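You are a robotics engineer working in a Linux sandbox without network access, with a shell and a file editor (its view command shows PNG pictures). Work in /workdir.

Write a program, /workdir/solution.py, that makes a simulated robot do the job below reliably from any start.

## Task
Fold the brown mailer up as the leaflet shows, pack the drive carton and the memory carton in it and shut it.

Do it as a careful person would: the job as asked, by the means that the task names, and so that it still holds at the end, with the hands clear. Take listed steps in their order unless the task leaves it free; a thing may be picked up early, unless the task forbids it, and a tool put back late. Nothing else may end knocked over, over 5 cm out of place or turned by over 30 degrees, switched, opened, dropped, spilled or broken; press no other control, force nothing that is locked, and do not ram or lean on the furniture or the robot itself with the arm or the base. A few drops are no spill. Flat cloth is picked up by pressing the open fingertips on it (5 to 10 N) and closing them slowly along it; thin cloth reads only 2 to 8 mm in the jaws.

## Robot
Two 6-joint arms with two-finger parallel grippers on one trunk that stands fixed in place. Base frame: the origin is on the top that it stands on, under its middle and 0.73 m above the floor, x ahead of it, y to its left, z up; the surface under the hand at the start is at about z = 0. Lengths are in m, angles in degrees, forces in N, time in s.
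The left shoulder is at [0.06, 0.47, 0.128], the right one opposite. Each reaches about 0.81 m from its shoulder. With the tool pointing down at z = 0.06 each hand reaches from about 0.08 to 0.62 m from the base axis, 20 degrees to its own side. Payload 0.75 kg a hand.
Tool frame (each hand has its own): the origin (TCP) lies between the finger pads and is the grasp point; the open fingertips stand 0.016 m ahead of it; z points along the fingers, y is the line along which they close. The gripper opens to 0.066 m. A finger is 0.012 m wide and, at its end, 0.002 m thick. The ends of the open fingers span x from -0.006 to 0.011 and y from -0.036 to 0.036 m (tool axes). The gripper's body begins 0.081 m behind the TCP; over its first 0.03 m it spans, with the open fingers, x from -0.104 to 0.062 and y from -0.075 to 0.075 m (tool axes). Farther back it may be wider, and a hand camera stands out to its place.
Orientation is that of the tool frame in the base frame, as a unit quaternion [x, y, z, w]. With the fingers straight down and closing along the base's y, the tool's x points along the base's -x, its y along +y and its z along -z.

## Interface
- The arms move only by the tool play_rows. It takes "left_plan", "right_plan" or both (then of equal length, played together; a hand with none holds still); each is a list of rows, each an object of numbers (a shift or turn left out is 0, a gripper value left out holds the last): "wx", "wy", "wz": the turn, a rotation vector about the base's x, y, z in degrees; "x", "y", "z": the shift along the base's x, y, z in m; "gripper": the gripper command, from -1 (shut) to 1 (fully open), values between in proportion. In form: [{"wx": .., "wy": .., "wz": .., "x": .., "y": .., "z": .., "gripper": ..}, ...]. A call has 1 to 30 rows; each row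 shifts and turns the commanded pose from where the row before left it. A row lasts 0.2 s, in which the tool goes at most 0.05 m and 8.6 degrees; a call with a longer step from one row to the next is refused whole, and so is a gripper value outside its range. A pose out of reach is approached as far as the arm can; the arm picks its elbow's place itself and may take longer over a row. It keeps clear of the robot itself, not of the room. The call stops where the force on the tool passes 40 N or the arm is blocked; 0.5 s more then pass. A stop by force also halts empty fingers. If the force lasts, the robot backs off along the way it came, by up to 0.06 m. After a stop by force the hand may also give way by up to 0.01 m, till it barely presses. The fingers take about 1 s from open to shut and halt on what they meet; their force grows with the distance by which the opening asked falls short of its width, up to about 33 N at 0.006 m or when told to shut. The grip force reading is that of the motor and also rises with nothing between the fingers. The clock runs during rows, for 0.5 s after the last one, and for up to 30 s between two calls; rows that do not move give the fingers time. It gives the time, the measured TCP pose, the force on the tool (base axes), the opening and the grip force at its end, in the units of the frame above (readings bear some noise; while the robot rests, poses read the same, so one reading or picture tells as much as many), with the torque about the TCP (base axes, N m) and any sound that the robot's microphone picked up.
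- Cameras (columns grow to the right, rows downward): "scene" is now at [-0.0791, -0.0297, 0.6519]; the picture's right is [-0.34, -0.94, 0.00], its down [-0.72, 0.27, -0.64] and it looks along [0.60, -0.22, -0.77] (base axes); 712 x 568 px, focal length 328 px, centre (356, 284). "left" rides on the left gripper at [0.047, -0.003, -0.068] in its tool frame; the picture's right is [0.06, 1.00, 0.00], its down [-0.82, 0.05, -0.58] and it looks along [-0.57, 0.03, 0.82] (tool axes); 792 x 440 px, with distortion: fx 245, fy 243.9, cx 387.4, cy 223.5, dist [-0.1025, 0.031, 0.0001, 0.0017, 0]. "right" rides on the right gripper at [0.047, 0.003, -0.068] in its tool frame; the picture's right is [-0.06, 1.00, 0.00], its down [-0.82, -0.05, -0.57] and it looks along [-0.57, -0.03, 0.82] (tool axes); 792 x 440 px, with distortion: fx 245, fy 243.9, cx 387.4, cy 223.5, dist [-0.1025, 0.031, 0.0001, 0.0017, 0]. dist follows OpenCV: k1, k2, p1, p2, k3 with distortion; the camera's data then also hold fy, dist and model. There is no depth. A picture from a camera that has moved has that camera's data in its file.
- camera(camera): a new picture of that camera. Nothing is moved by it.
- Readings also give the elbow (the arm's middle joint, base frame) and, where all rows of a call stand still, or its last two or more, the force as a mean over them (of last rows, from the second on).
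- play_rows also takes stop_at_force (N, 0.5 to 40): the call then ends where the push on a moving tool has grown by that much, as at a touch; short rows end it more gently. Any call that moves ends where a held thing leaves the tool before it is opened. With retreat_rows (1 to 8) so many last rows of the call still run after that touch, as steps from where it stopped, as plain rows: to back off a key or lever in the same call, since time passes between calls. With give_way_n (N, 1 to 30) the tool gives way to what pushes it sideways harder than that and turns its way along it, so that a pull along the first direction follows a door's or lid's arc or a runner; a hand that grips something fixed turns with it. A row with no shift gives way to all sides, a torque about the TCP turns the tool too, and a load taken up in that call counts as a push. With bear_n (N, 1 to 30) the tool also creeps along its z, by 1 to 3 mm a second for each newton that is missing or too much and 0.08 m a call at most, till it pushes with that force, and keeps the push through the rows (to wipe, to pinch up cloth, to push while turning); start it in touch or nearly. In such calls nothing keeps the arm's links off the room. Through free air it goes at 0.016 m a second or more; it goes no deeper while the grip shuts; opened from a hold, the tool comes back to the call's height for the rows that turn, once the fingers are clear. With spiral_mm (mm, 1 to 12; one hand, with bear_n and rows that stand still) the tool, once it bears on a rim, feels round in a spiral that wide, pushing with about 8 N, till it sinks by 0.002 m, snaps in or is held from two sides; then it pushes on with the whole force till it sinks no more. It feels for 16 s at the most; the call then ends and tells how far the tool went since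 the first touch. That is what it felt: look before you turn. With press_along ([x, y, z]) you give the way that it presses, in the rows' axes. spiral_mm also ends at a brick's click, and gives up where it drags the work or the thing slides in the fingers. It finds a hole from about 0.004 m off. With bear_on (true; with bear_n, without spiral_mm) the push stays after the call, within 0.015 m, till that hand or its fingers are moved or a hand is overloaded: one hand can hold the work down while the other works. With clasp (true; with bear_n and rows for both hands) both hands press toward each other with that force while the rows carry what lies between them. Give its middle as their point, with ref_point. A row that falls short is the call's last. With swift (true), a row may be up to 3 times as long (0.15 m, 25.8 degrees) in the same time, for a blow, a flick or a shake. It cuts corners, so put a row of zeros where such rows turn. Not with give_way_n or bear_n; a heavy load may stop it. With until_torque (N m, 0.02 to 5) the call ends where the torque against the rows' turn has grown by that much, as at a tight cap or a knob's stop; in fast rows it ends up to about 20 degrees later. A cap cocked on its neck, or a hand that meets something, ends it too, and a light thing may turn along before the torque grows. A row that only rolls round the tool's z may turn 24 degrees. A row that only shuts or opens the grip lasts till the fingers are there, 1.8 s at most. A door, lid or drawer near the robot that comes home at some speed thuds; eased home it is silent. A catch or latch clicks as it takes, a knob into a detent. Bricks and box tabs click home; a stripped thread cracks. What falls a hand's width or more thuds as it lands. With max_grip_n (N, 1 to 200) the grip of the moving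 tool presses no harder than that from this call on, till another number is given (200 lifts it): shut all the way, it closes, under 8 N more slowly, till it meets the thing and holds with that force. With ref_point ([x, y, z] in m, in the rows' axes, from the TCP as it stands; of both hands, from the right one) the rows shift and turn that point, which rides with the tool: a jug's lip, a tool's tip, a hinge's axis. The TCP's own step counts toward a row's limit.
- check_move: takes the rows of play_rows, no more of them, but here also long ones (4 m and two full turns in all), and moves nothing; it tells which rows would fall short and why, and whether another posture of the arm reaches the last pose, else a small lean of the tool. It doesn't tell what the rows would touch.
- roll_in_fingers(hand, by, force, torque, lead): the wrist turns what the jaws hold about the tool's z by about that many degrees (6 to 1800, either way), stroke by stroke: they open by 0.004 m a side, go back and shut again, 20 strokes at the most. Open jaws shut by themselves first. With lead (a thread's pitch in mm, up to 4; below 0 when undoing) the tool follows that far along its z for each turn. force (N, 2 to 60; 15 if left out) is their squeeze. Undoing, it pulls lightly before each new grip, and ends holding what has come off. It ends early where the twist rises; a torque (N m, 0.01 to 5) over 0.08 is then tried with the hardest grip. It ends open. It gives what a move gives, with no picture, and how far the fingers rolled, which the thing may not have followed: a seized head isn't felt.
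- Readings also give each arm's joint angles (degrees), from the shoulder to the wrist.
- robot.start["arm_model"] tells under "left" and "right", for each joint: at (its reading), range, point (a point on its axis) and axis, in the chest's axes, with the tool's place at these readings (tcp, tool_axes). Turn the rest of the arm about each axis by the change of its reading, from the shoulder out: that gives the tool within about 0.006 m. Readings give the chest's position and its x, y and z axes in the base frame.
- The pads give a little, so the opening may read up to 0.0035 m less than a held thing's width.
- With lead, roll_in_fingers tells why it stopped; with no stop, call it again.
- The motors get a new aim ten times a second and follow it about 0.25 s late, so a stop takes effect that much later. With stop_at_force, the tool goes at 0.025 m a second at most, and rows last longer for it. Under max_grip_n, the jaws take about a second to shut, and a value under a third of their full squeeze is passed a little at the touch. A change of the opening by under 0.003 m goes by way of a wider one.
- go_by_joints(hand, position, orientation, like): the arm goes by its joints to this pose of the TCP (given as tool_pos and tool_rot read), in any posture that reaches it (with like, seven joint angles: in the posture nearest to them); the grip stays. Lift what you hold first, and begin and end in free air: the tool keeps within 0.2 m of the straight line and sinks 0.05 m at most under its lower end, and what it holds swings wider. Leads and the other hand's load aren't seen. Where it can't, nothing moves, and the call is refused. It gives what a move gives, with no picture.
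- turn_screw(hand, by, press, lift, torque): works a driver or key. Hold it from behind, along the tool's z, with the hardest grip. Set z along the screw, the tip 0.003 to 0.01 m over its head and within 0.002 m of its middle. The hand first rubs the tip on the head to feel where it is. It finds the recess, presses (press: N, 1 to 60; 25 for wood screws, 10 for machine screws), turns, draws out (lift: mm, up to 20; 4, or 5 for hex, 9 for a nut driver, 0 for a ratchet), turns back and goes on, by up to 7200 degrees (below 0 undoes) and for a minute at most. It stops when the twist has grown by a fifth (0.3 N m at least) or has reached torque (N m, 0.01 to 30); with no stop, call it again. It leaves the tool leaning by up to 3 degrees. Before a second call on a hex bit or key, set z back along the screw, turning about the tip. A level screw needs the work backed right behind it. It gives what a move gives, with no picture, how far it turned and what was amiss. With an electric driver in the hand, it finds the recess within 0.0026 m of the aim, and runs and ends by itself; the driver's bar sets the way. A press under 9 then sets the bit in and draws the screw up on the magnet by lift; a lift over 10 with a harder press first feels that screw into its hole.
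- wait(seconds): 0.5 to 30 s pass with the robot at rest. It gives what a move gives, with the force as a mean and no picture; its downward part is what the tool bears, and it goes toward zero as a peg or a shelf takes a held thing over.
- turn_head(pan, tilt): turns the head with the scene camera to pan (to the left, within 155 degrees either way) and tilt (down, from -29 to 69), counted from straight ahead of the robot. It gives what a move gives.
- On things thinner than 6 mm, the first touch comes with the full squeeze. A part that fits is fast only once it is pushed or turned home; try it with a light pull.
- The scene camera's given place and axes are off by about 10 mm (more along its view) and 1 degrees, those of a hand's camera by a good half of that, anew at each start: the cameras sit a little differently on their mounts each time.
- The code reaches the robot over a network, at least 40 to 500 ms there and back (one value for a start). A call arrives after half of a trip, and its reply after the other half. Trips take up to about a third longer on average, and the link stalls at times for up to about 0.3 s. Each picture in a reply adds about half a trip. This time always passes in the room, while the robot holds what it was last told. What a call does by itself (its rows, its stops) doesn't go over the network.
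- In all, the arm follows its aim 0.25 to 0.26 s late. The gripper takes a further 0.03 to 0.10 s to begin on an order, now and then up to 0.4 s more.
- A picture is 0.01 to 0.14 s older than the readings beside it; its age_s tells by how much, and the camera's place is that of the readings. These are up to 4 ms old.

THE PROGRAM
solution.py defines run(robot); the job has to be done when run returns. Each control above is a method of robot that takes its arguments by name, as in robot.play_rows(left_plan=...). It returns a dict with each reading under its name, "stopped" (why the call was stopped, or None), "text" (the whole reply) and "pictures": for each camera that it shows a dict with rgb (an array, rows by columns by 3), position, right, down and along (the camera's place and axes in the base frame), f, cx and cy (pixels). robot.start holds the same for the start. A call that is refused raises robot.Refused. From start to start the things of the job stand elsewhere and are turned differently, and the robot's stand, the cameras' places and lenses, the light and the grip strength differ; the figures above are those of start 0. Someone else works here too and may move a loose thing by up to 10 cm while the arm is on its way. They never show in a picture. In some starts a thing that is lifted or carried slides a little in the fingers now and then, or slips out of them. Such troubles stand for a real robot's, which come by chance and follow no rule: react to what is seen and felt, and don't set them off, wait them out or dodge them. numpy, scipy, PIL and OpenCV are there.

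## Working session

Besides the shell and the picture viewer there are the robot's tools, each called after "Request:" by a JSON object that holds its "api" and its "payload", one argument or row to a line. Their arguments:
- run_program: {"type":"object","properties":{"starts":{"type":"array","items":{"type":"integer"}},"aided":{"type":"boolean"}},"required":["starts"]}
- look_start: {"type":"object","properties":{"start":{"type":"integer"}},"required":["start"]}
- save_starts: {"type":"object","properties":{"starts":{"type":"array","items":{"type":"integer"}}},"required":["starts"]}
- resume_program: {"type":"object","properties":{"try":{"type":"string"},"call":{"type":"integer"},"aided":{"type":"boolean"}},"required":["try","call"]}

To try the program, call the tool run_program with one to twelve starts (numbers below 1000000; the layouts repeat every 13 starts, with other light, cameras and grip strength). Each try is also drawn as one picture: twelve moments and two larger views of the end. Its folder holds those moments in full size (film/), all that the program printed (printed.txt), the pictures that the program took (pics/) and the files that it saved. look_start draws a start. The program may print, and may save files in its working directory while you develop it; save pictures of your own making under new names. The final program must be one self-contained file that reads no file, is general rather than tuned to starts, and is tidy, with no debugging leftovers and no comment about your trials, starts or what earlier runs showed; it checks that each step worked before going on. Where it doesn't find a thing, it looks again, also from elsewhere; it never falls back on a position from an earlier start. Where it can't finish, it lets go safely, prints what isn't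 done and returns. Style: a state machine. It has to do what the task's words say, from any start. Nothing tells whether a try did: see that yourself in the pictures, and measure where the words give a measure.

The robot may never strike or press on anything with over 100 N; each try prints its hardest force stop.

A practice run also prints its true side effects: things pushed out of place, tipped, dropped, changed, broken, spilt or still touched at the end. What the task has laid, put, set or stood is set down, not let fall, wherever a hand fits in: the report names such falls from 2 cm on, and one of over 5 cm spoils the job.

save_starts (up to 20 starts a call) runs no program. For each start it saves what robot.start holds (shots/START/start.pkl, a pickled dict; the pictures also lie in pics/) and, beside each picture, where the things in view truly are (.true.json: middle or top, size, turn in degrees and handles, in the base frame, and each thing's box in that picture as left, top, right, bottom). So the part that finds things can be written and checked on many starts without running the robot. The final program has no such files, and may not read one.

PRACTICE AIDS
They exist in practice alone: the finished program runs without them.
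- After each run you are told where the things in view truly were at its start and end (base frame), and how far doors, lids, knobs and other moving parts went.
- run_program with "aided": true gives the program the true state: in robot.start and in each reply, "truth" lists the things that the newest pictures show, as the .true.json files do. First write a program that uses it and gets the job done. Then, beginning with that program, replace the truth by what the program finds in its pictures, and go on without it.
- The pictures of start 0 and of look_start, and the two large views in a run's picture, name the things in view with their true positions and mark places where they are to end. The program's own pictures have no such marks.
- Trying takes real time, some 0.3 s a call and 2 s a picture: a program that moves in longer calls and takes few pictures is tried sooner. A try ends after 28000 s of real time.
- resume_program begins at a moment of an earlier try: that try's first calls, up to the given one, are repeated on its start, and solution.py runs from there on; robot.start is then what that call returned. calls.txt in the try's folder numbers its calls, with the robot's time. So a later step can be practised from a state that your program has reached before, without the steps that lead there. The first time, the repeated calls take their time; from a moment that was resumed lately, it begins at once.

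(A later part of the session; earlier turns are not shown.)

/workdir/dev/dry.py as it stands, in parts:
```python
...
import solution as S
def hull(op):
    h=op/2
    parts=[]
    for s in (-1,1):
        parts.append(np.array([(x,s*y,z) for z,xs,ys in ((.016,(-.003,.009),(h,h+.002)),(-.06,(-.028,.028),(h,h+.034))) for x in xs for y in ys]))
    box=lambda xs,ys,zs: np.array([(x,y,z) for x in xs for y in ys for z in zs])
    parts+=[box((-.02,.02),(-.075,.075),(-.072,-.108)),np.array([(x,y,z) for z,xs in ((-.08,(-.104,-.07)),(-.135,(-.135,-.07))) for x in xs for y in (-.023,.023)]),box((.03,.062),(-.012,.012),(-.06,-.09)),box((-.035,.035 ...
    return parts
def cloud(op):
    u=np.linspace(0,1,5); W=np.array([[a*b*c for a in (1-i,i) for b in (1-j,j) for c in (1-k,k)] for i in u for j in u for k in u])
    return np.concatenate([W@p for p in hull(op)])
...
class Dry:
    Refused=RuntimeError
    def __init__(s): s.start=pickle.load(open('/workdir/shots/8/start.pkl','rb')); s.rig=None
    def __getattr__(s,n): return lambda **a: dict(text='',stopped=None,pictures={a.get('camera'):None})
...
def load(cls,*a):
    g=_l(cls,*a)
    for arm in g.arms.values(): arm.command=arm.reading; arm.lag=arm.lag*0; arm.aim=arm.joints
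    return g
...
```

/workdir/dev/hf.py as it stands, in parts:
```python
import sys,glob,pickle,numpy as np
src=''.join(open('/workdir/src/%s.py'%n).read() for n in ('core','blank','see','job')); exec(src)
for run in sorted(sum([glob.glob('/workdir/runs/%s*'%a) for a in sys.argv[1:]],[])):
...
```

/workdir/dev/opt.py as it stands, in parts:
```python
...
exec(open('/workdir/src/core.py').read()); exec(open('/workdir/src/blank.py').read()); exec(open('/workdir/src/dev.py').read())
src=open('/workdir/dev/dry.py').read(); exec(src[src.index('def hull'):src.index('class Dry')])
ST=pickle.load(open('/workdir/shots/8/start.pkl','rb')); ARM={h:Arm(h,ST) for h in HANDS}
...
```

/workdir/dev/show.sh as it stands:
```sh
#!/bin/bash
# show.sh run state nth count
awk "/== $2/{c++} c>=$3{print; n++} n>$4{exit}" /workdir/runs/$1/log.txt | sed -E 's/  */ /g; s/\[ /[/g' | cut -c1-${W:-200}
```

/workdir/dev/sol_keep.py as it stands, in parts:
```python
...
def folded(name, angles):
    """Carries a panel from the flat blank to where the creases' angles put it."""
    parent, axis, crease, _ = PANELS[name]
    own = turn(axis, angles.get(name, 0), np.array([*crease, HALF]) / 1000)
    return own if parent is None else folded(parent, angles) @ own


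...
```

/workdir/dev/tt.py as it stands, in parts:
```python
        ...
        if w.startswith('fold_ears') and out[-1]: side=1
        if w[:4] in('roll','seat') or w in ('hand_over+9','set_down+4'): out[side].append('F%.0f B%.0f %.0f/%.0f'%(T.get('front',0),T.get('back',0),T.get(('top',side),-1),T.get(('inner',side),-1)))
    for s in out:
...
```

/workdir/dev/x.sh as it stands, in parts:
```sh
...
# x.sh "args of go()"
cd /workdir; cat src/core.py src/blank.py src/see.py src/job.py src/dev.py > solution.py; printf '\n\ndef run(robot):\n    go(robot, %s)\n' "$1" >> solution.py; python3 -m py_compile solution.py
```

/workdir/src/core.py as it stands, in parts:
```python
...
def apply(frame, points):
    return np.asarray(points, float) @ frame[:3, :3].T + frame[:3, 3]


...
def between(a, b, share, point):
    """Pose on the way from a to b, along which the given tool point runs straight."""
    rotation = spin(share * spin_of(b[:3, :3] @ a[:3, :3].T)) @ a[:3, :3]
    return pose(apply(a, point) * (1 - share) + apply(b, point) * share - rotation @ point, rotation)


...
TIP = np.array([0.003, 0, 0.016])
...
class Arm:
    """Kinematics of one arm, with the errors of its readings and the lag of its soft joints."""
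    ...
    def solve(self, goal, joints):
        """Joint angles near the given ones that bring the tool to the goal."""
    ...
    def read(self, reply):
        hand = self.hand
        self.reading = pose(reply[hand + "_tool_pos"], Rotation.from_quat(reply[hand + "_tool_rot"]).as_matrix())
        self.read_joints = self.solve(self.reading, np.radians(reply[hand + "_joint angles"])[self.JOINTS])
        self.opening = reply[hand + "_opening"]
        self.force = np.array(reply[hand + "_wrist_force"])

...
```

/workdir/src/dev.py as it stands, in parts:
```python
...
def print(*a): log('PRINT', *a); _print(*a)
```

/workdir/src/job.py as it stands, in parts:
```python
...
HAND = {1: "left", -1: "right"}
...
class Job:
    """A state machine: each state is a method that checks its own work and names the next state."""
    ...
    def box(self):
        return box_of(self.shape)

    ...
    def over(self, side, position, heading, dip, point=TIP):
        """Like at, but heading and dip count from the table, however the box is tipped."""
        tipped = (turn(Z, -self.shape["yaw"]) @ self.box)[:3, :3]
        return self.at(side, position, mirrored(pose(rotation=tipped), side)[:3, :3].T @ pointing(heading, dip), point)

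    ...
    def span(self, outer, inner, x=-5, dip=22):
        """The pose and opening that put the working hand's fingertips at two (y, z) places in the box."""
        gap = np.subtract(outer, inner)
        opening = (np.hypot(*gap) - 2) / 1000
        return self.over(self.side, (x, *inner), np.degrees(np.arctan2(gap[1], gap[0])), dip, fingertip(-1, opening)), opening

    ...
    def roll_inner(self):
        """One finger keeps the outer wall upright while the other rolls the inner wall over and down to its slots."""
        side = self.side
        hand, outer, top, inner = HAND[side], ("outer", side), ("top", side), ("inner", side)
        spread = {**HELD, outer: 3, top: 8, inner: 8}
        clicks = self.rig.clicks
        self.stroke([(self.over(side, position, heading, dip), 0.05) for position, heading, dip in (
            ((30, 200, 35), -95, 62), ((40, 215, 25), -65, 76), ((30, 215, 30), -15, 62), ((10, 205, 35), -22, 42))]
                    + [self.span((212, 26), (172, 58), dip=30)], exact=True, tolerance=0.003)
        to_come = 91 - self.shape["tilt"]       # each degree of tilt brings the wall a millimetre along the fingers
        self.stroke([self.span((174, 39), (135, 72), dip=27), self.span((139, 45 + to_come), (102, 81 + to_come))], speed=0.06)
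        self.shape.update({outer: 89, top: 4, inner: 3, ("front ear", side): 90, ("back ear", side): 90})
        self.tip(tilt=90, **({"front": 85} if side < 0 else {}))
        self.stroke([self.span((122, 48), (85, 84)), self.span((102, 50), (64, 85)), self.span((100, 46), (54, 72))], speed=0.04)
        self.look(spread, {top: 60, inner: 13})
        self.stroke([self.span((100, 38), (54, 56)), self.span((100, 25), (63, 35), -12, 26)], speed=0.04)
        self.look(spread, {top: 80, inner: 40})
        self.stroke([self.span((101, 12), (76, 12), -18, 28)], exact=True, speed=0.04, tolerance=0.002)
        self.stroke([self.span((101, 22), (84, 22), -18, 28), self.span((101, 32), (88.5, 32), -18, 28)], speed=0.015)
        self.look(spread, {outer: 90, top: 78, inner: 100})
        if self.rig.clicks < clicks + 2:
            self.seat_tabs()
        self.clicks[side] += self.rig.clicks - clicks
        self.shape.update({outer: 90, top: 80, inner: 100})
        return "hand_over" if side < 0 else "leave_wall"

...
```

View /workdir/runs/092_start15/film.png

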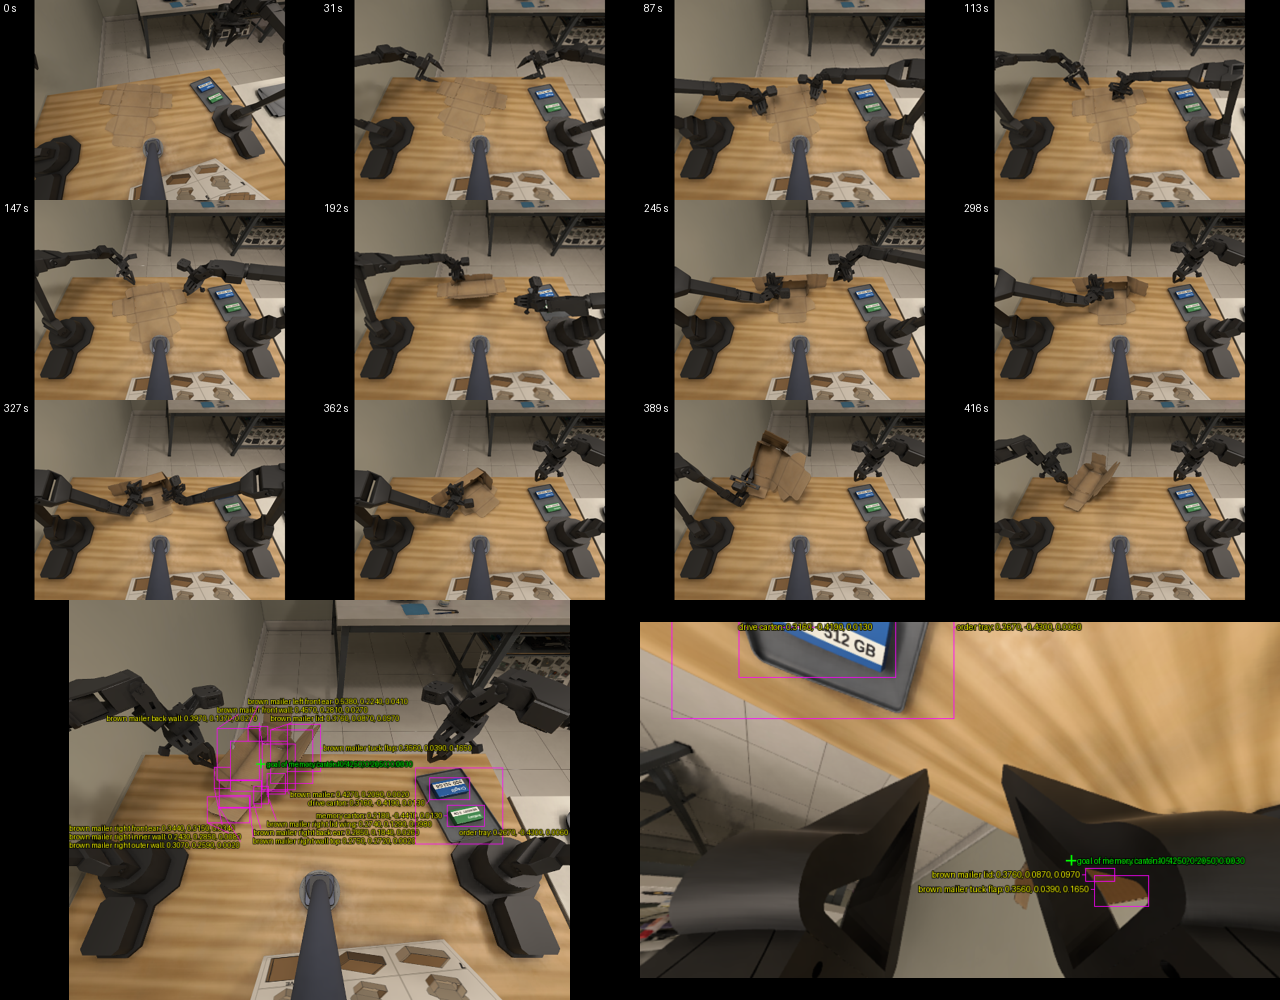

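```bash
cd /workdir; W=230 dev/show.sh 088_start25 roll_inner 1 9; grep -h "look raise_side" runs/088*/log.txt runs/092*/log.txt | grep -oE "\(.*\)|[rl]\.S=[0-9]*/[0-9]*" | paste - - | tr '\n' ';' | cut -c1-1500
cat > dev/rp.py <<'EOF'
"""wrist margins and clearance from the side wall along roll_inner's first stroke"""
import sys,pickle,numpy as np
exec(''.join(open('/workdir/src/%s.py'%n).read() for n in ('core','blank','see','job')))
from scipy.spatial import cKDTree
np.set_printoptions(precision=0,suppress=True,linewidth=200)
st=pickle.load(open('/workdir/shots/8/start.pkl','rb'))
src=open('/workdir/dev/dry.py').read(); exec(src[src.index('def hull'):src.index('def cloud')])
def cloud(op,n=13):
    u=np.linspace(0,1,n); W=np.array([[a*b*c for a in (1-i,i) for b in (1-j,j) for c in (1-k,k)] for i in u for j in u for k in u if min(i,j,k)==0 or max(i,j,k)==1])
    return np.concatenate([W@p for p in hull(op)])
C=cloud(.05)
def wall(j,S):
    s=j.side; P=np.array([(x,s*y,1.5) for x in range(-59,60,4) for y in range(98,232,4)])/1e3
    return cKDTree(apply(j.box@folded(('outer',s),{('outer',s):S}),P))
def test(way,show=True):
  res=[]
  for side,boxes in ((-1,[(410,60,3),(435,25,-1),(440,48,-3),(395,65,6)]),(1,[(399,0,0),(415,15,3),(385,-10,-3)])):
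    out=[]
    for x,y,yaw in boxes:
        j=Job.__new__(Job); j.side=side; j.shape=dict(x=x,y=y,yaw=yaw,tilt=80 if side<0 else 86); a=Arm(HAND[side],st)
        P=[j.over(side,(35,175,70),-100,55)]+[j.over(side,p,h,d) for p,h,d in way]+[j.span((212,26),(172,58),dip=30)[0]]
        q=a.solve(P[0],np.radians([40,3,115,38,53,-86])); Q=[]; T=[wall(j,S) for S in (42,52)]; cl=[]
        for n,(A,B) in enumerate(zip(P,P[1:])):
            c=[1,1]
            for s in np.linspace(0,1,10):
                G=between(A,B,s,TIP); q=a.solve(G,q); Q.append(np.degrees(q))
                if (x,y)==boxes[0][:2]: c=[min(cc,t.query(apply(G,C),distance_upper_bound=.03)[0].min()) for cc,t in zip(c,T)]
            cl.append('%.0f/%.0f'%tuple(np.minimum(c,.03)*1e3))
        Q=np.array(Q); out.append('p%.0f e%.0f %.0f/%.0f'%(abs(Q[:,4]).min(),Q[:,2].max(),abs(Q[:,3]).max(),abs(Q[:,5]).max()))
        if (x,y)==boxes[0][:2]: out.insert(0,' '.join(cl))
    print(side,out)
for way in eval(sys.argv[1]): print(way); test(way)
EOF
python3 dev/rp.py "[(((20,190,40),-95,55),((20,200,40),-70,68),((0,200,40),-35,55)), (((30,200,35),-95,62),((40,215,25),-65,76),((30,215,30),-15,62),((10,205,35),-22,42)), (((30,205,35),-95,62),((35,225,15),-65,76),((20,240,5),-20,62),((0,235,5),-30,40)), (((30,205,35),-95,62),((35,225,15),-65,76),((10,230,5),-25,60),((-3,220,15),-35,40))]"
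```

```text
106 == roll_inner clock 256
107 !! roll_inner+6 ['right hand out of reach, approached as far as the arm can: row 15 (row']
109 !! roll_inner+6 stopped in row 6 (right hand): the force on the tool passed its limit at 40 N [] [-0.1 0.4 -0.4] [-1.1 -2.4 0.7]
110 !! roll_inner+6 stopped in row 3 (right hand): the force on the tool passed its limit at 44 N [] [-1.7 -1.2 -1.6] [-0.1 -3.4 0.5]
111 !! roll_inner+6 stopped in row 2 (right hand): the force on the tool passed its limit at 40 N [] [-0.4 0.3 -1.5] [1.6 -2.1 2.1]
111 mv roll_inner+6 R[-80 -267 173] e[0 0 0] F[2 -2 -1] o57.1
PRINT roll_inner: a hand does not get where it should: stopped in row 2 (right hand): the force on the tool passed its limit at 40 N
111 == recover clock 271
112 mv withdraw+7 R[188 -193 398] e[114 102 186] F[-7 2 -1] o61.3
113 mv withdraw+8 R[117 -330 121] e[2 0 -1] F[-9 -7 6] o61.3
(397 47 y2.1 t81 l1 r1)	r.S=42/43;(398 3 y1.1 t84 l0 r-1)	l.S=42/43;(409 33 y-4.8 t78 l0 r1)	r.S=41/42;(393 9 y2.6 t86 l-1 r-0)	l.S=40/40;(380 57 y2.1 t79 l-0 r1)	r.S=45/45;(398 3 y0.8 t85 l-1 r-0)	l.S=42/43;(389 49 y3.0 t81 l-1 r1)	r.S=43/45;(396 6 y1.0 t83 l-1 r-1)	l.S=42/42;(399 48 y-6.5 t77 l-1 r0)	r.S=34/35;(392 3 y1.7 t83 l-1 r-0)	l.S=43/43;(379 40 y-2.2 t79 l-0 r0)	r.S=44/44;(394 3 y2.2 t85 l-1 r-0)	l.S=43/43;(389 53 y2.8 t79 l-1 r1)	r.S=44/44;(395 5 y2.7 t83 l-2 r-0)	l.S=41/41;(423 50 y1.6 t80 l-3 r0)	r.S=45/45;(423 48 y1.4 t80 l-2 r0)	r.S=45/46;(398 7 y2.3 t87 l-2 r-0)	l.S=41/42;(436 22 y-1.1 t80 l6 r-3)	r.S=41/42;(436 25 y10.6 t85 l18 r-4)	r.S=53/43;(420 58 y2.6 t79 l0 r1)	r.S=45/46;(422 60 y3.5 t81 l1 r0)	r.S=45/46;(396 55 y2.0 t80 l-1 r0)	r.S=45/45;(424 58 y2.8 t79 l-1 r0)	r.S=45/46;(425 62 y4.0 t80 l-1 r0)	r.S=42/43;(425 59 y3.2 t79 l-1 r0)	r.S=44/45;(393 1 y2.6 t80 l0 r-1)	l.S=41/42;(426 61 y3.1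 t79 l0 r0)	r.S=45/46;(423 59 y3.3 t79 l1 r0)	r.S=45/47;(397 2 y3.2 t86 l-0 r-1)	l.S=42/41;(420 59 y3.0 t80 l-1 r1)	r.S=45/46;(422 61 y3.4 t80 l0 r1)	r.S=45/46;(397 -1 y1.8 t86 l-0 r-0)	l.S=42/43;
(((20, 190, 40), -95, 55), ((20, 200, 40), -70, 68), ((0, 200, 40), -35, 55))
-1 ['0/1 0/12 0/1 0/0', 'p12 e142 149/161', 'p12 e145 149/161', 'p17 e140 136/153', 'p9 e143 157/165']
1 ['0/2 1/17 0/1 0/1', 'p13 e154 147/162', 'p15 e154 143/160', 'p11 e154 153/165']
(((30, 200, 35), -95, 62), ((40, 215, 25), -65, 76), ((30, 215, 30), -15, 62), ((10, 205, 35), -22, 42))
-1 ['1/1 12/30 1/7 0/1 0/0', 'p23 e142 149/161', 'p24 e145 149/161', 'p28 e140 136/153', 'p21 e143 157/165']
1 ['0/2 16/30 2/13 1/1 0/1', 'p27 e154 147/162', 'p29 e154 143/160', 'p25 e154 153/165']
(((30, 205, 35), -95, 62), ((35, 225, 15), -65, 76), ((20, 240, 5), -20, 62), ((0, 235, 5), -30, 40))
-1 ['1/1 16/30 10/23 9/16 0/1', 'p13 e142 149/161', 'p13 e145 149/161', 'p18 e140 136/153', 'p10 e143 157/165']
1 ['0/2 19/30 17/30 9/20 0/1', 'p14 e154 147/162', 'p15 e154 143/160', 'p11 e154 153/165']
(((30, 205, 35), -95, 62), ((35, 225, 15), -65, 76), ((10, 230, 5), -25, 60), ((-3, 220, 15), -35, 40))
-1 ['1/1 16/30 4/10 1/8 0/0', 'p10 e142 149/161', 'p10 e145 149/161', 'p15 e140 136/153', 'p7 e143 157/165']
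1 ['0/2 19/30 6/19 1/12 0/1', 'p11 e154 147/162', 'p13 e154 143/160', 'p9 e154 153/165']
```

```bash
cd /workdir; python3 dev/rp.py "[(((35,205,45),-95,62),((40,235,25),-65,78),((35,260,25),-10,68),((10,265,30),-3,42),((-2,245,25),-28,28)), (((35,205,45),-95,62),((40,235,25),-65,78),((35,260,35),-8,68),((10,265,40),-3,40),((-2,240,35),-30,26)), (((35,205,45),-95,62),((40,235,25),-65,80),((35,255,30),-5,70),((5,262,35),-3,42),((-2,235,25),-32,27))]"
```

```text
(((35, 205, 45), -95, 62), ((40, 235, 25), -65, 78), ((35, 260, 25), -10, 68), ((10, 265, 30), -3, 42), ((-2, 245, 25), -28, 28))
-1 ['1/1 12/30 27/30 13/14 13/14 0/1', 'p28 e147 149/161', 'p29 e150 149/161', 'p30 e145 136/153', 'p27 e148 157/165']
1 ['0/2 13/30 30/30 13/15 13/15 0/1', 'p33 e159 147/162', 'p34 e159 143/160', 'p32 e159 153/165']
(((35, 205, 45), -95, 62), ((40, 235, 25), -65, 78), ((35, 260, 35), -8, 68), ((10, 265, 40), -3, 40), ((-2, 240, 35), -30, 26))
-1 ['1/1 12/30 24/30 16/18 16/18 0/1', 'p28 e149 149/162', 'p29 e152 149/163', 'p30 e147 136/157', 'p27 e150 157/166']
1 ['0/2 13/30 28/30 16/18 16/18 0/1', 'p33 e161 147/164', 'p34 e161 143/162', 'p32 e161 153/166']
(((35, 205, 45), -95, 62), ((40, 235, 25), -65, 80), ((35, 255, 30), -5, 70), ((5, 262, 35), -3, 42), ((-2, 235, 25), -32, 27))
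-1 ['1/1 12/30 22/30 10/11 10/11 0/1', 'p28 e147 151/164', 'p29 e150 151/165', 'p30 e145 138/158', 'p27 e147 158/168']
1 ['0/2 13/30 27/30 10/12 10/12 0/1', 'p33 e159 149/166', 'p34 e159 145/164', 'p32 e159 155/168']
```

```bash
cd /workdir; python3 - <<'EOF'
s=open('src/job.py').read()
a='''            ((30, 200, 35), -95, 62), ((40, 215, 25), -65, 76), ((30, 215, 30), -15, 62), ((10, 205, 35), -22, 42))]'''
b='''            ((35, 205, 45), -95, 62), ((40, 235, 25), -65, 78), ((35, 260, 25), -10, 68), ((10, 265, 30), -3, 42), ((-2, 245, 25), -28, 28))]'''
assert a in s; open('src/job.py','w').write(s.replace(a,b))
EOF
W=190 dev/show.sh 092_start23 fold_wings 1 95 | grep -v "^[0-9]* true (.*)$"
```

```text
326 == fold_wings clock 705
327 look fold_wings+5 fit 1.28 (267 -3 y-1.0 t0 l0 r0) err [1 0 0] [0 0 1]
329 mv fold_wings+6 L[-61 126 181] e[0 0 -3] F[2 0 6] o40.1 R[-61 -126 181] e[-1 0 -3] F[6 9 0] o39.8
330 look fold_wings+6 fit 1.25 (267 -3 y-1.1 t0 l0 r0) err [1 0 0] [0 0 0]
332 mv fold_wings+8 L[-62 118 139] e[-1 0 0] F[0 -2 5] o40.1 R[-61 -117 139] e[-1 1 -1] F[1 2 7] o39.8
333 mv fold_wings+9 L[-61 118 139] e[-1 0 -1] F[-1 1 6] o1.8/32 R[-60 -118 137] e[0 0 -2] F[-1 3 8] o2.0/32
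334 mv fold_wings+12 L[-40 85 145] e[2 0 3] F[-4 16 -6] o1.9/32 R[-41 -84 142] e[2 1 0] F[-4 -17 -5] o2.1/32
335 mv fold_wings+14 L[17 86 92] e[2 -1 1] F[-17 19 0] o1.9/32 R[15 -86 89] e[0 0 -2] F[-16 -19 2] o2.1/32
336 look fold_wings+16 fit 1.19 (232 -1 y-0.3 t0 l0 r0) err [1 0 0] [0 0 0] l.w=90/88 r.w=90/88
336 == turn_box clock 728
337 mv leave_lid+2 L[17 85 93] e[2 -2 1] F[-1 4 2] o35.7
338 mv leave_lid+4 L[45 85 113] e[-2 -2 1] F[-19 16 -1] o35.7
339 mv leave_lid+5 L[46 158 108] e[-1 1 -4] F[16 -13 -2] o35.7
340 mv turn_box+4 R[-7 -79 87] e[-2 0 -4] r[-2 0 0] F[14 13 -1] o2.1/32
341 mv turn_box+5 L[44 189 170] e[4 -1 0] F[2 1 -5] o35.7
342 look turn_box+6 fit 1.28 (237 8 y-18.7 t0 l0 r0) err [0 0 0] [0 0 1] Lid=48/52
342 == grip_flap clock 740
344 mv grip_flap+3 L[60 103 160] e[0 0 0] F[-8 0 6] o49.7 R[16 -88 88] e[-2 -1 -4] r[-2 0 0] F[4 8 -2] o2.0/32
345 carton dri [-4 30 12 1 0]
345 carton mem [-8 -36 12 1 0]
348 mv grip_flap+5 L[60 72 159] e[0 -1 -1] F[0 3 -2] o49.7 R[16 -88 88] e[-2 -1 -4] r[-2 0 0] F[3 7 -2] o2.0/32
351 mv grip_flap+6 L[60 71 160] e[0 -2 0] F[-3 3 0] o1.7/32 R[17 -88 88] e[-2 -1 -4] r[-2 0 0] F[3 5 -4] o2.0/31
353 true (236 7 y-19.3 t0 l0 r-1) Flap=3
354 mv leave_lid+2 R[17 -88 88] e[-2 -2 -4] r[-3 0 -1] F[3 8 -3] o35.9
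357 mv leave_lid+4 R[49 -88 108] e[-2 0 -4] r[-2 -1 0] F[-9 -16 0] o35.9
360 mv leave_lid+5 R[49 -157 110] e[-2 1 -2] r[-1 0 0] F[10 15 -3] o35.9
363 mv grip_flap+12 L[49 73 167] e[-3 0 -2] F[-10 0 7] o1.6/32
365 carton mem [-9 -37 12 0 0]
365 true (241 8 y-20.4 t0 l0 r0) Lid=45
366 look grip_flap+13 fit 1.29 (244 7 y-20.8 t0 l0 r0) err [1 0 0] [0 0 0] Lid=45/50
366 == tuck_flap clock 763
368 mv tuck_flap+3 R[-43 -1 99] e[0 -1 0] F[5 -15 0] o0.2
371 mv tuck_flap+4 R[-38 1 89] e[-4 1 2] F[-6 4 10] o0.2
374 mv tuck_flap+5 L[42 80 104] e[0 7 -5] F[-8 2 -1] o3.2/31
376 true (241 11 y-14.5 t0 l0 r0) Lid=53 Flap=97
377 mv tuck_flap+14 L[49 72 72] e[-2 -1 1] F[-9 4 0] o4.2/32 R[-30 2 80] e[-3 2 4] F[-1 1 10] o0.2
378 carton dri [-4 28 12 1 1]
378 carton mem [-8 -39 12 2 1]
379 true (228 13 y-12.1 t1 l0 r1) Lid=69 Flap=100
380 mv tuck_flap+18 L[53 73 74] e[-4 0 1] F[10 4 -3] o10.5/0 R[-31 2 79] e[-6 2 6] F[-4 2 14] o0.2
382 true (228 12 y-11.5 t0 l0 r0) B=88 Lid=72 Flap=94 l.w=91
383 mv tuck_flap+19 L[45 108 92] e[-6 -5 0] F[12 -4 -8] o10.0/0
385 true (229 14 y-9.2 t0 l0 r0) l.w=88
386 mv tuck_flap+20 R[-31 3 78] e[-6 3 11] F[-5 4 17] o0.2
389 mv look_at_lid+2 L[97 176 101] e[-3 1 -4] F[18 -2 -1] o65.9
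393 look look_at_lid+3 fit 1.02 (234 19 y-10.2 t0 l0 r0) err [1 5 0] [0 0 0] B=88/92 Lid=74/87 Flap=94/86
393 == press_lid clock 801
395 mv press_lid+3 L[38 61 123] e[-2 1 -2] F[2 1 5] o0.0
398 mv press_lid+4 L[43 57 67] e[1 -3 11] F[1 0 14] o0.0
400 true (230 14 y-9.2 t0 l0 r0) Lid=95 Flap=84
401 mv press_lid+5 L[43 58 101] e[1 -2 1] F[-1 -1 -9] o0.0 R[-35 7 103] e[0 1 -5] F[0 -1 -9] o0.2
404 mv press_lid+6 L[68 148 134] e[-2 -2 -1] F[0 -3 -8] o0.0 R[104 -288 197] e[0 1 7] F[0 1 -10] o0.2
407 mv look_at_lid+2 L[101 176 109] e[1 1 4] F[-13 3 0] o65.5
411 look look_at_lid+3 fit 1.08 (232 14 y-10.0 t0 l0 r0) err [0 1 0] [0 0 0] Lid=95/95 Flap=84/31
PRINT press_lid: the lid does not stay shut
411 == recover clock 828
412 mv leave_lid+2 L[105 181 109] e[4 1 4] F[-10 2 0] o35.8
413 mv leave_lid+4 L[107 203 136] e[1 0 2] F[-1 -1 -9] o35.8
414 mv leave_lid+5 L[104 271 133] e[-1 -1 -2] F[14 -2 -2] o35.8
415 mv withdraw+5 L[104 272 133] e[-2 0 -2] F[12 -2 -2] o35.8
416 mv withdraw+7 L[114 311 188] e[2 -3 0] F[0 -2 -8] o35.8
417 mv withdraw+8 L[5 277 194] e[0 1 4] F[1 1 -8] o35.8
418 mv leave_lid+2 R[106 -285 202] e[1 0 12] F[4 4 3] o36.1
419 mv leave_lid+4 R[100 -292 234] e[0 -1 7] F[1 0 -8] o36.1
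420 mv leave_lid+5 R[96 -363 224] e[-4 -2 -3] F[7 5 4] o36.1
421 mv withdraw+7 R[93 -365 221] e[-3 -2 -3] F[10 5 4] o36.1
422 mv withdraw+8 R[106 -283 192] e[2 2 2] F[-6 -9 -6] o36.1
423 mv look_at_lid+2 L[96 176 96] e[-4 1 -9] F[-13 3 -1] o65.6
425 look look_at_lid+3 fit 1.17 (232 14 y-10.5 t0 l0 r0) err [0 1 0] [0 0 -1] Lid=95/96 Flap=84/34
425 == grip_flap clock 862
426 !! grip_flap+3 stopped in row 25 (left hand): the force on the tool passed its limit at 40 N [] [-0.6 -3.3 -0.1] [-2.9 -2.1 -2.5]
427 !! grip_flap+3 stopped in row 3 (left hand): the force on the tool passed its limit at 40 N [] [1. -1.2 1.8] [-7.8 -7.9 -8.1]
428 !! grip_flap+3 stopped in row 4 (left hand): the force on the tool passed its limit at 40 N [] [1.7 -5. -0.6] [-1. 1.1 1.2]
428 mv grip_flap+3 L[82 122 42] e[0 0 0] F[3 -5 -1] o31.8
PRINT grip_flap: a hand does not get where it should: stopped in row 4 (left hand): the force on the tool passed its limit at 40 N
430 == recover clock 881
431 mv leave_lid+2 L[81 122 42] e[0 0 0] F[1 -3 -2] o35.7
432 mv leave_lid+4 L[56 159 48] e[-11 4 -6] F[9 -4 -10] o35.7
433 mv leave_lid+5 L[69 227 56] e[3 2 2] F[-8 -2 6] o35.7
434 mv withdraw+5 L[70 228 57] e[4 3 3] F[-8 -2 6] o35.7
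435 mv withdraw+7 L[45 293 181] e[3 4 4] F[1 -3 -9] o35.7
436 mv withdraw+8 L[2 272 193] e[-1 -4 3] F[0 1 -8] o35.7
```

```bash
cd /workdir; cat dev/lk.py; cat dev/vt.py | head -40; ls runs/092_start23/pics | grep -E "^(39[0-4]|4(0[89]|1[0-2]))"
```

```text
"""replays a look offline: lk.py run_dir call"""
import sys; sys.path.insert(0,'/workdir/dev')
from vt import *
def get(run,n):
    d=pickle.load(open(sorted(glob.glob('/workdir/runs/%s*/look_%03d.pkl'%(run,n)))[0],'rb')); R=sorted(glob.glob('/workdir/runs/%s*'%run))[0]
    cams=[int(l.split()[0]) for l in open(R+'/calls.txt') if 'camera' in l]; fs=sorted(f for f in glob.glob(R+'/pics/*.png') if '/000_' not in f)
    if 'cameras' in d: fs=fs[len(fs)-len(cams):] if len(fs)>len(cams) else fs
    k=len(d.get('cameras',[])) or 1+len(d['hands']); ck=sorted(glob.glob(R+'/ck_*.pkl'),key=lambda f:int(f.split('_')[-1][:-4])); n0=int(ck[0].split('_')[-1][:-4]); cams=[c for c in cams if c>n0]
    i=cams.index(n); fs=fs[len(fs)-len(cams):]; views=[S.View(load(f)) for f in fs[i-k+1:i+1]]
    for j,v in enumerate(views):
        if 'cameras' in d: v.camera=d['cameras'][j]
        elif j==0: v.camera=v.given@d['errors']['scene']
        else:
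            h=d['hands'][j-1]; a=S.Arm.__new__(S.Arm); a.__dict__.update(pickle.load(open(ck[-1],'rb'))[2][h]); v.camera=a.chain(d['joints'][h]+a.offset)[0]@d['mounts'][h]@d['errors'][h]
    return d,views
if __name__=='__main__':
    d,views=get(sys.argv[1],int(sys.argv[2])); T={**d['shape'],**{k:v for k,v in d['true'].items() if k in S.CREASES}}
    print(d['where'],'fit',S.agreement(views,d['shape']),'true',S.agreement(views,T))
    for name,angles in (d['scan'] or {}).items():
        for v in views: print(name,[(a,int(S.evidence([v],{**d["shape"],name:a},2))) for a in angles])
    mont([draw(v,s,1.2) for s in (d['shape'],T) for v in views],len(views))
"""vision test helpers"""
import sys,pickle,glob,json,time,types,numpy as np,cv2
np.set_printoptions(precision=1,suppress=True,linewidth=200)
S=types.ModuleType('S'); exec(''.join(open('/workdir/src/%s.py'%n).read() for n in ('core','blank','see')),S.__dict__)
LAY=[(.326,.081,8.4),(.221,.018,-32.1),(.324,.054,-15.9),(.349,.031,18.6),(.24,.087,3.2),(.293,.042,18.6),(.252,.035,38.6),(.337,.013,11.5),(.331,.002,-7.7),(.237,.065,24.6),(.331,.054,-2.5),(.255,.075,-20.2),(.215,.014,13.2)]
def load(f):
    c=json.load(open(f[:-4]+'.json')); c['rgb']=cv2.imread(f)[...,::-1].copy(); return c
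def draw(view,shape,scale=2,box=None,camera=None):
    im=cv2.resize(view.rgb,None,fx=scale,fy=scale,interpolation=cv2.INTER_CUBIC); sk=S.Sketch(view,[(shape,view.camera if camera is None else camera)],1); w=sk.worth(np.zeros(0),0)
    for p,x in zip(view.project(sk.points),w): cv2.circle(im,tuple(np.int32((p+.5)*scale*16-8).tolist()),20,(0,255,0) if x>.1 else (255,0,0) if x<-.1 else (0,0,255),-1,cv2.LINE_AA,4)
    return im if box is None else im[int(box[1]*scale):int(box[3]*scale),int(box[0]*scale):int(box[2]*scale)]
def mont(ims,cols):
    h=max(i.shape[0] for i in ims); w=max(i.shape[1] for i in ims); W=np.zeros((h*((len(ims)+cols-1)//cols),w*cols,3),np.uint8)
    for j,im in enumerate(ims): W[h*(j//cols):h*(j//cols)+im.shape[0],w*(j%cols):w*(j%cols)+im.shape[1]]=im if im.ndim==3 else im[...,None]
    cv2.imwrite('/workdir/pics/a.png',W[...,::-1])
def nudged(cam,v): return S.pose(cam[:3,3]+v[:3],S.spin(v[3:])@cam[:3,:3])
NAMES={'front wall':'front','back wall':'back','lid':'lid','tuck flap':'flap'}
for w,sd in (('left',-1),('right',1)):
    for a,b in (('inner wall','inner'),('wall top','top'),('outer wall','outer'),('front ear','front ear'),('back ear','back ear'),('lid wing','wing')): NAMES[w+' '+a]=(b,sd)
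def shape_of(truth,last={}):
    d={t['name']:t for t in truth}; s=dict(last)
    for n,t in d.items():
        if n[13:] in NAMES: s[NAMES[n[13:]]]=t['now']
    if 'brown mailer' in d:
        m=d['brown mailer']; yaw=m['yaw']-90; ax=[t['axis'] for n,t in d.items() if n[13:] in ('front wall','back wall','lid','tuck flap')]
        s['roll']=0
        if ax:
            a=np.array(ax[0])*np.sign(ax[0][1]); yaw=np.degrees(np.arctan2(-a[0],a[1])); s['roll']=np.degrees(np.arcsin(a[2]))
        s.update(x=0,y=0,lift=0,yaw=yaw,tilt=m['tilt']); o=(np.array(m['centre'])-S.apply(S.box_of(s),(0,0,.0015)))*1e3; s.update(x=o[0],y=o[1],lift=o[2])
    return s
def scene8():
    v=S.View(load('/workdir/runs/005_start8/pics/003_scene.png')); sig=np.r_[[.01]*3,[.02]*3]; sh=dict(x=331,y=2,yaw=-7.7)
    model=lambda x:[(sh,nudged(v.given,x*sig))]
    x=S.refine([v],model,S.search([v],model,np.zeros(6),(8,5,3,2))); return model(x)[0][1]
390_left.json
390_left.png
391_scene.json
391_scene.png
394_scene.json
394_scene.png
409_scene.json
409_scene.png
410_left.json
410_left.png
412_scene.json
412_scene.png
```

```bash
cd /workdir; python3 dev/lk.py 092_start23 411 | cut -c1-400
```

```text
look_at_lid+3 fit 1.0830908 true 1.2456189
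lid [(0, 111), (4, 100), (8, 98), (12, 92), (16, 100), (20, 115), (24, 128), (28, 125), (32, 120), (36, 117), (40, 118), (44, 115), (48, 115), (52, 119), (56, 122), (60, 129), (64, 137), (68, 141), (72, 142), (76, 140), (80, 144), (84, 157), (88, 171), (92, 198), (96, 202)]
lid [(0, 66), (4, 66), (8, 65), (12, 64), (16, 65), (20, 66), (24, 67), (28, 68), (32, 66), (36, 64), (40, 66), (44, 68), (48, 70), (52, 73), (56, 83), (60, 89), (64, 88), (68, 90), (72, 90), (76, 78), (80, 73), (84, 61), (88, 54), (92, 93), (96, 101)]
flap [(0, 185), (6, 189), (12, 192), (18, 194), (24, 198), (30, 201), (36, 205), (42, 181), (48, 181), (54, 181), (60, 180), (66, 180), (72, 180), (78, 180), (84, 180), (90, 180), (96, 180), (102, 180)]
flap [(0, 103), (6, 103), (12, 104), (18, 103), (24, 102), (30, 101), (36, 100), (42, 103), (48, 103), (54, 104), (60, 109), (66, 108), (72, 113), (78, 116), (84, 115), (90, 117), (96, 118), (102, 118)]
```

View /workdir/pics/a.png

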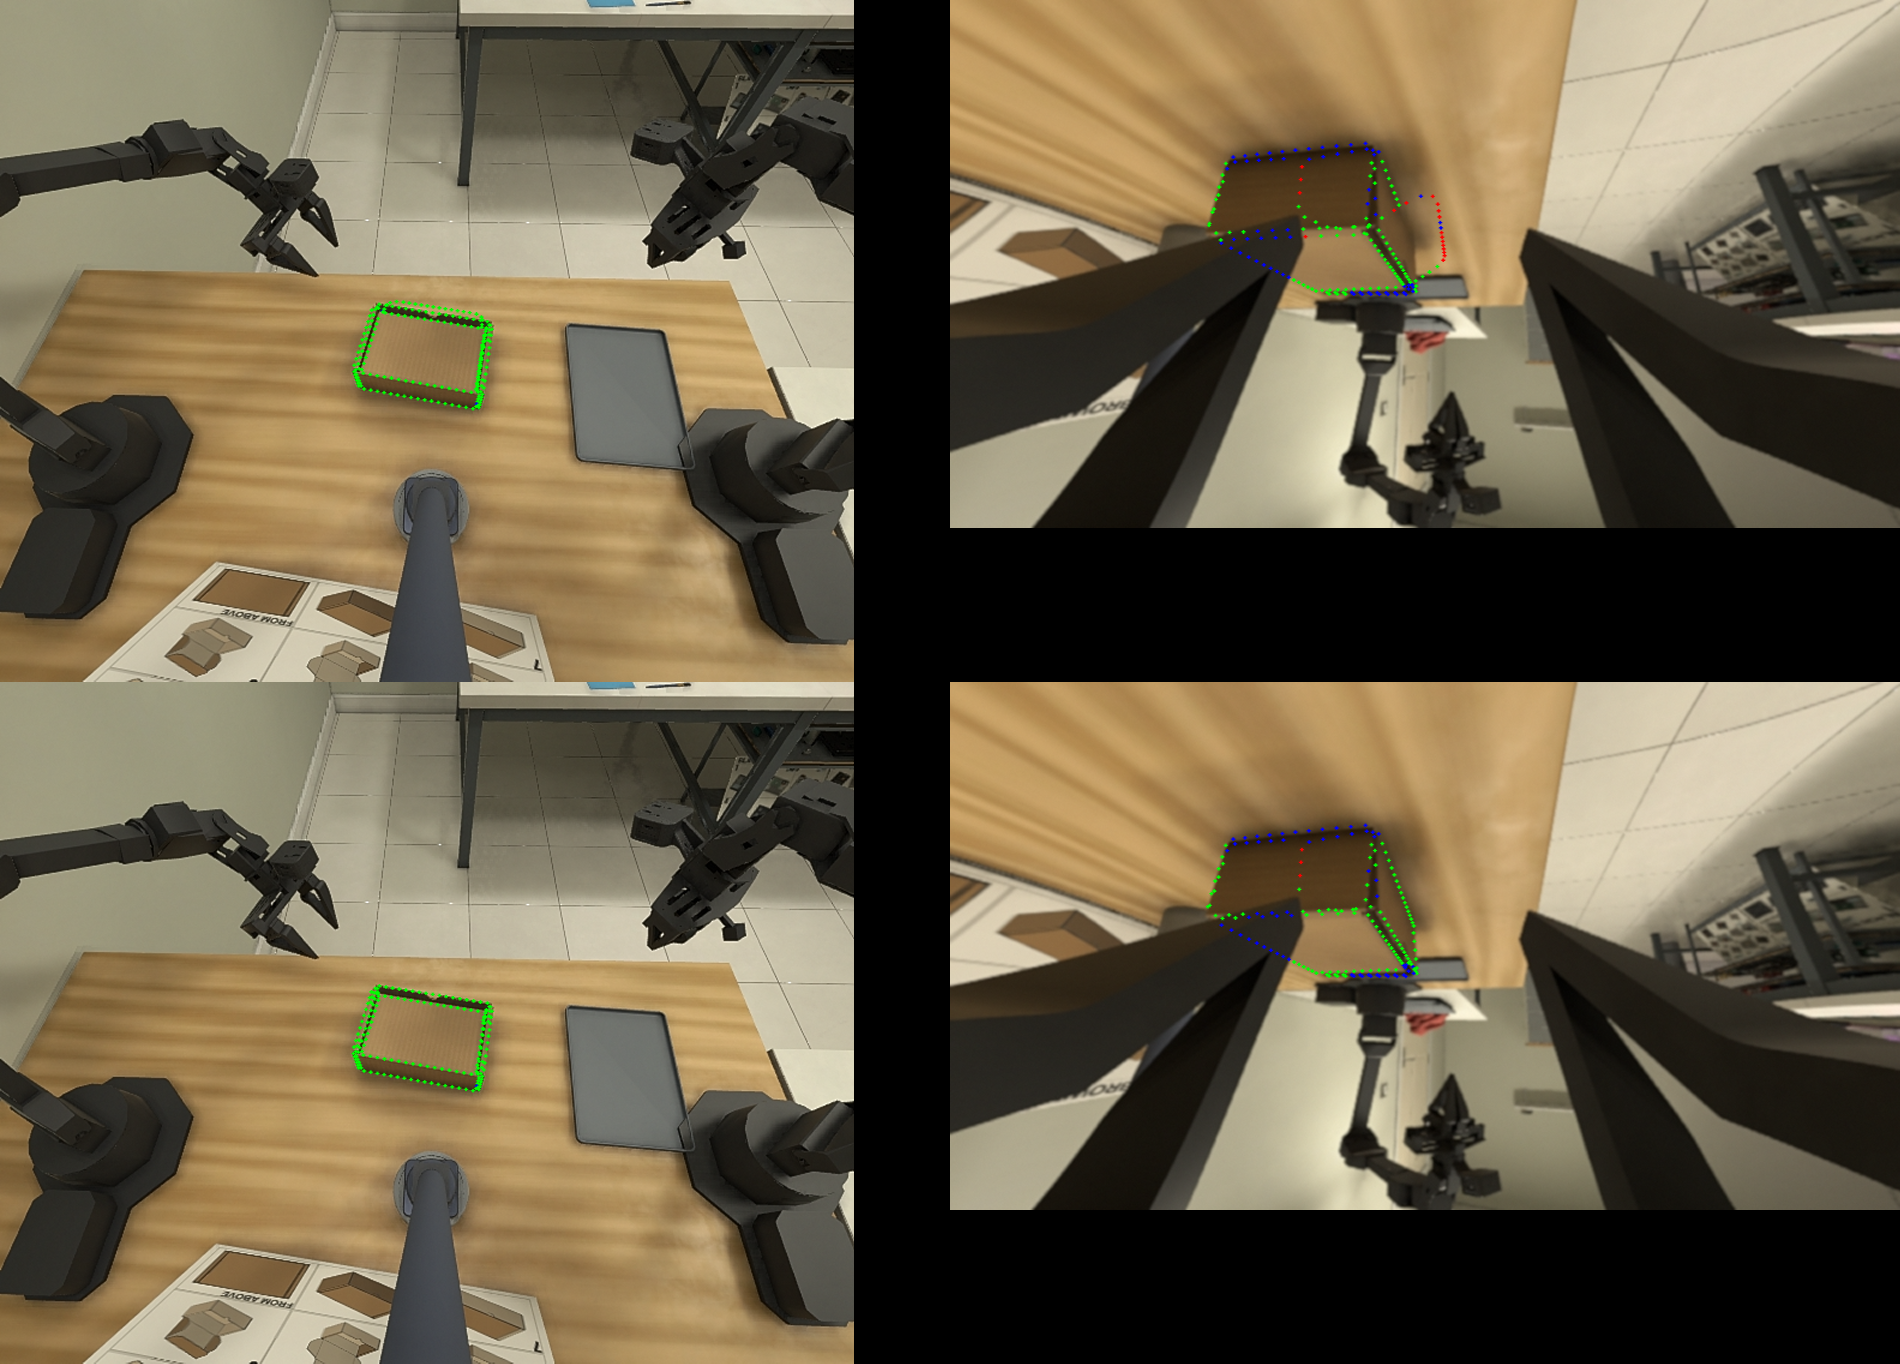

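```bash
cd /workdir; python3 dev/lk.py 092_start23 393 | cut -c1-400; python3 -c "
import cv2; a=cv2.imread('pics/a.png'); import numpy as np
b=np.vstack([np.hstack([a[y+150:y+470,250:650],a[y+60:y+380,1100:1650]]) for y in (0,682)]); cv2.imwrite('pics/a.png',cv2.resize(b,None,fx=1.4,fy=1.4))"
```

```text
look_at_lid+3 fit 1.0195072 true 1.0792425
lid [(0, 37), (4, 36), (8, 39), (12, 43), (16, 43), (20, 43), (24, 45), (28, 44), (32, 46), (36, 48), (40, 50), (44, 52), (48, 54), (52, 57), (56, 56), (60, 58), (64, 60), (68, 62), (72, 65), (76, 66), (80, 68), (84, 73), (88, 73), (92, 71), (96, 64)]
lid [(0, 97), (4, 94), (8, 91), (12, 91), (16, 93), (20, 92), (24, 92), (28, 93), (32, 91), (36, 90), (40, 91), (44, 95), (48, 88), (52, 90), (56, 101), (60, 90), (64, 81), (68, 85), (72, 102), (76, 99), (80, 104), (84, 109), (88, 109), (92, 90), (96, 91)]
flap [(0, 71), (6, 71), (12, 74), (18, 77), (24, 77), (30, 76), (36, 76), (42, 76), (48, 74), (54, 72), (60, 73), (66, 73), (72, 73), (78, 73), (84, 73), (90, 73), (96, 73), (102, 73)]
flap [(0, 79), (6, 76), (12, 92), (18, 89), (24, 88), (30, 88), (36, 87), (42, 89), (48, 89), (54, 89), (60, 92), (66, 96), (72, 95), (78, 103), (84, 110), (90, 125), (96, 107), (102, 107)]
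```

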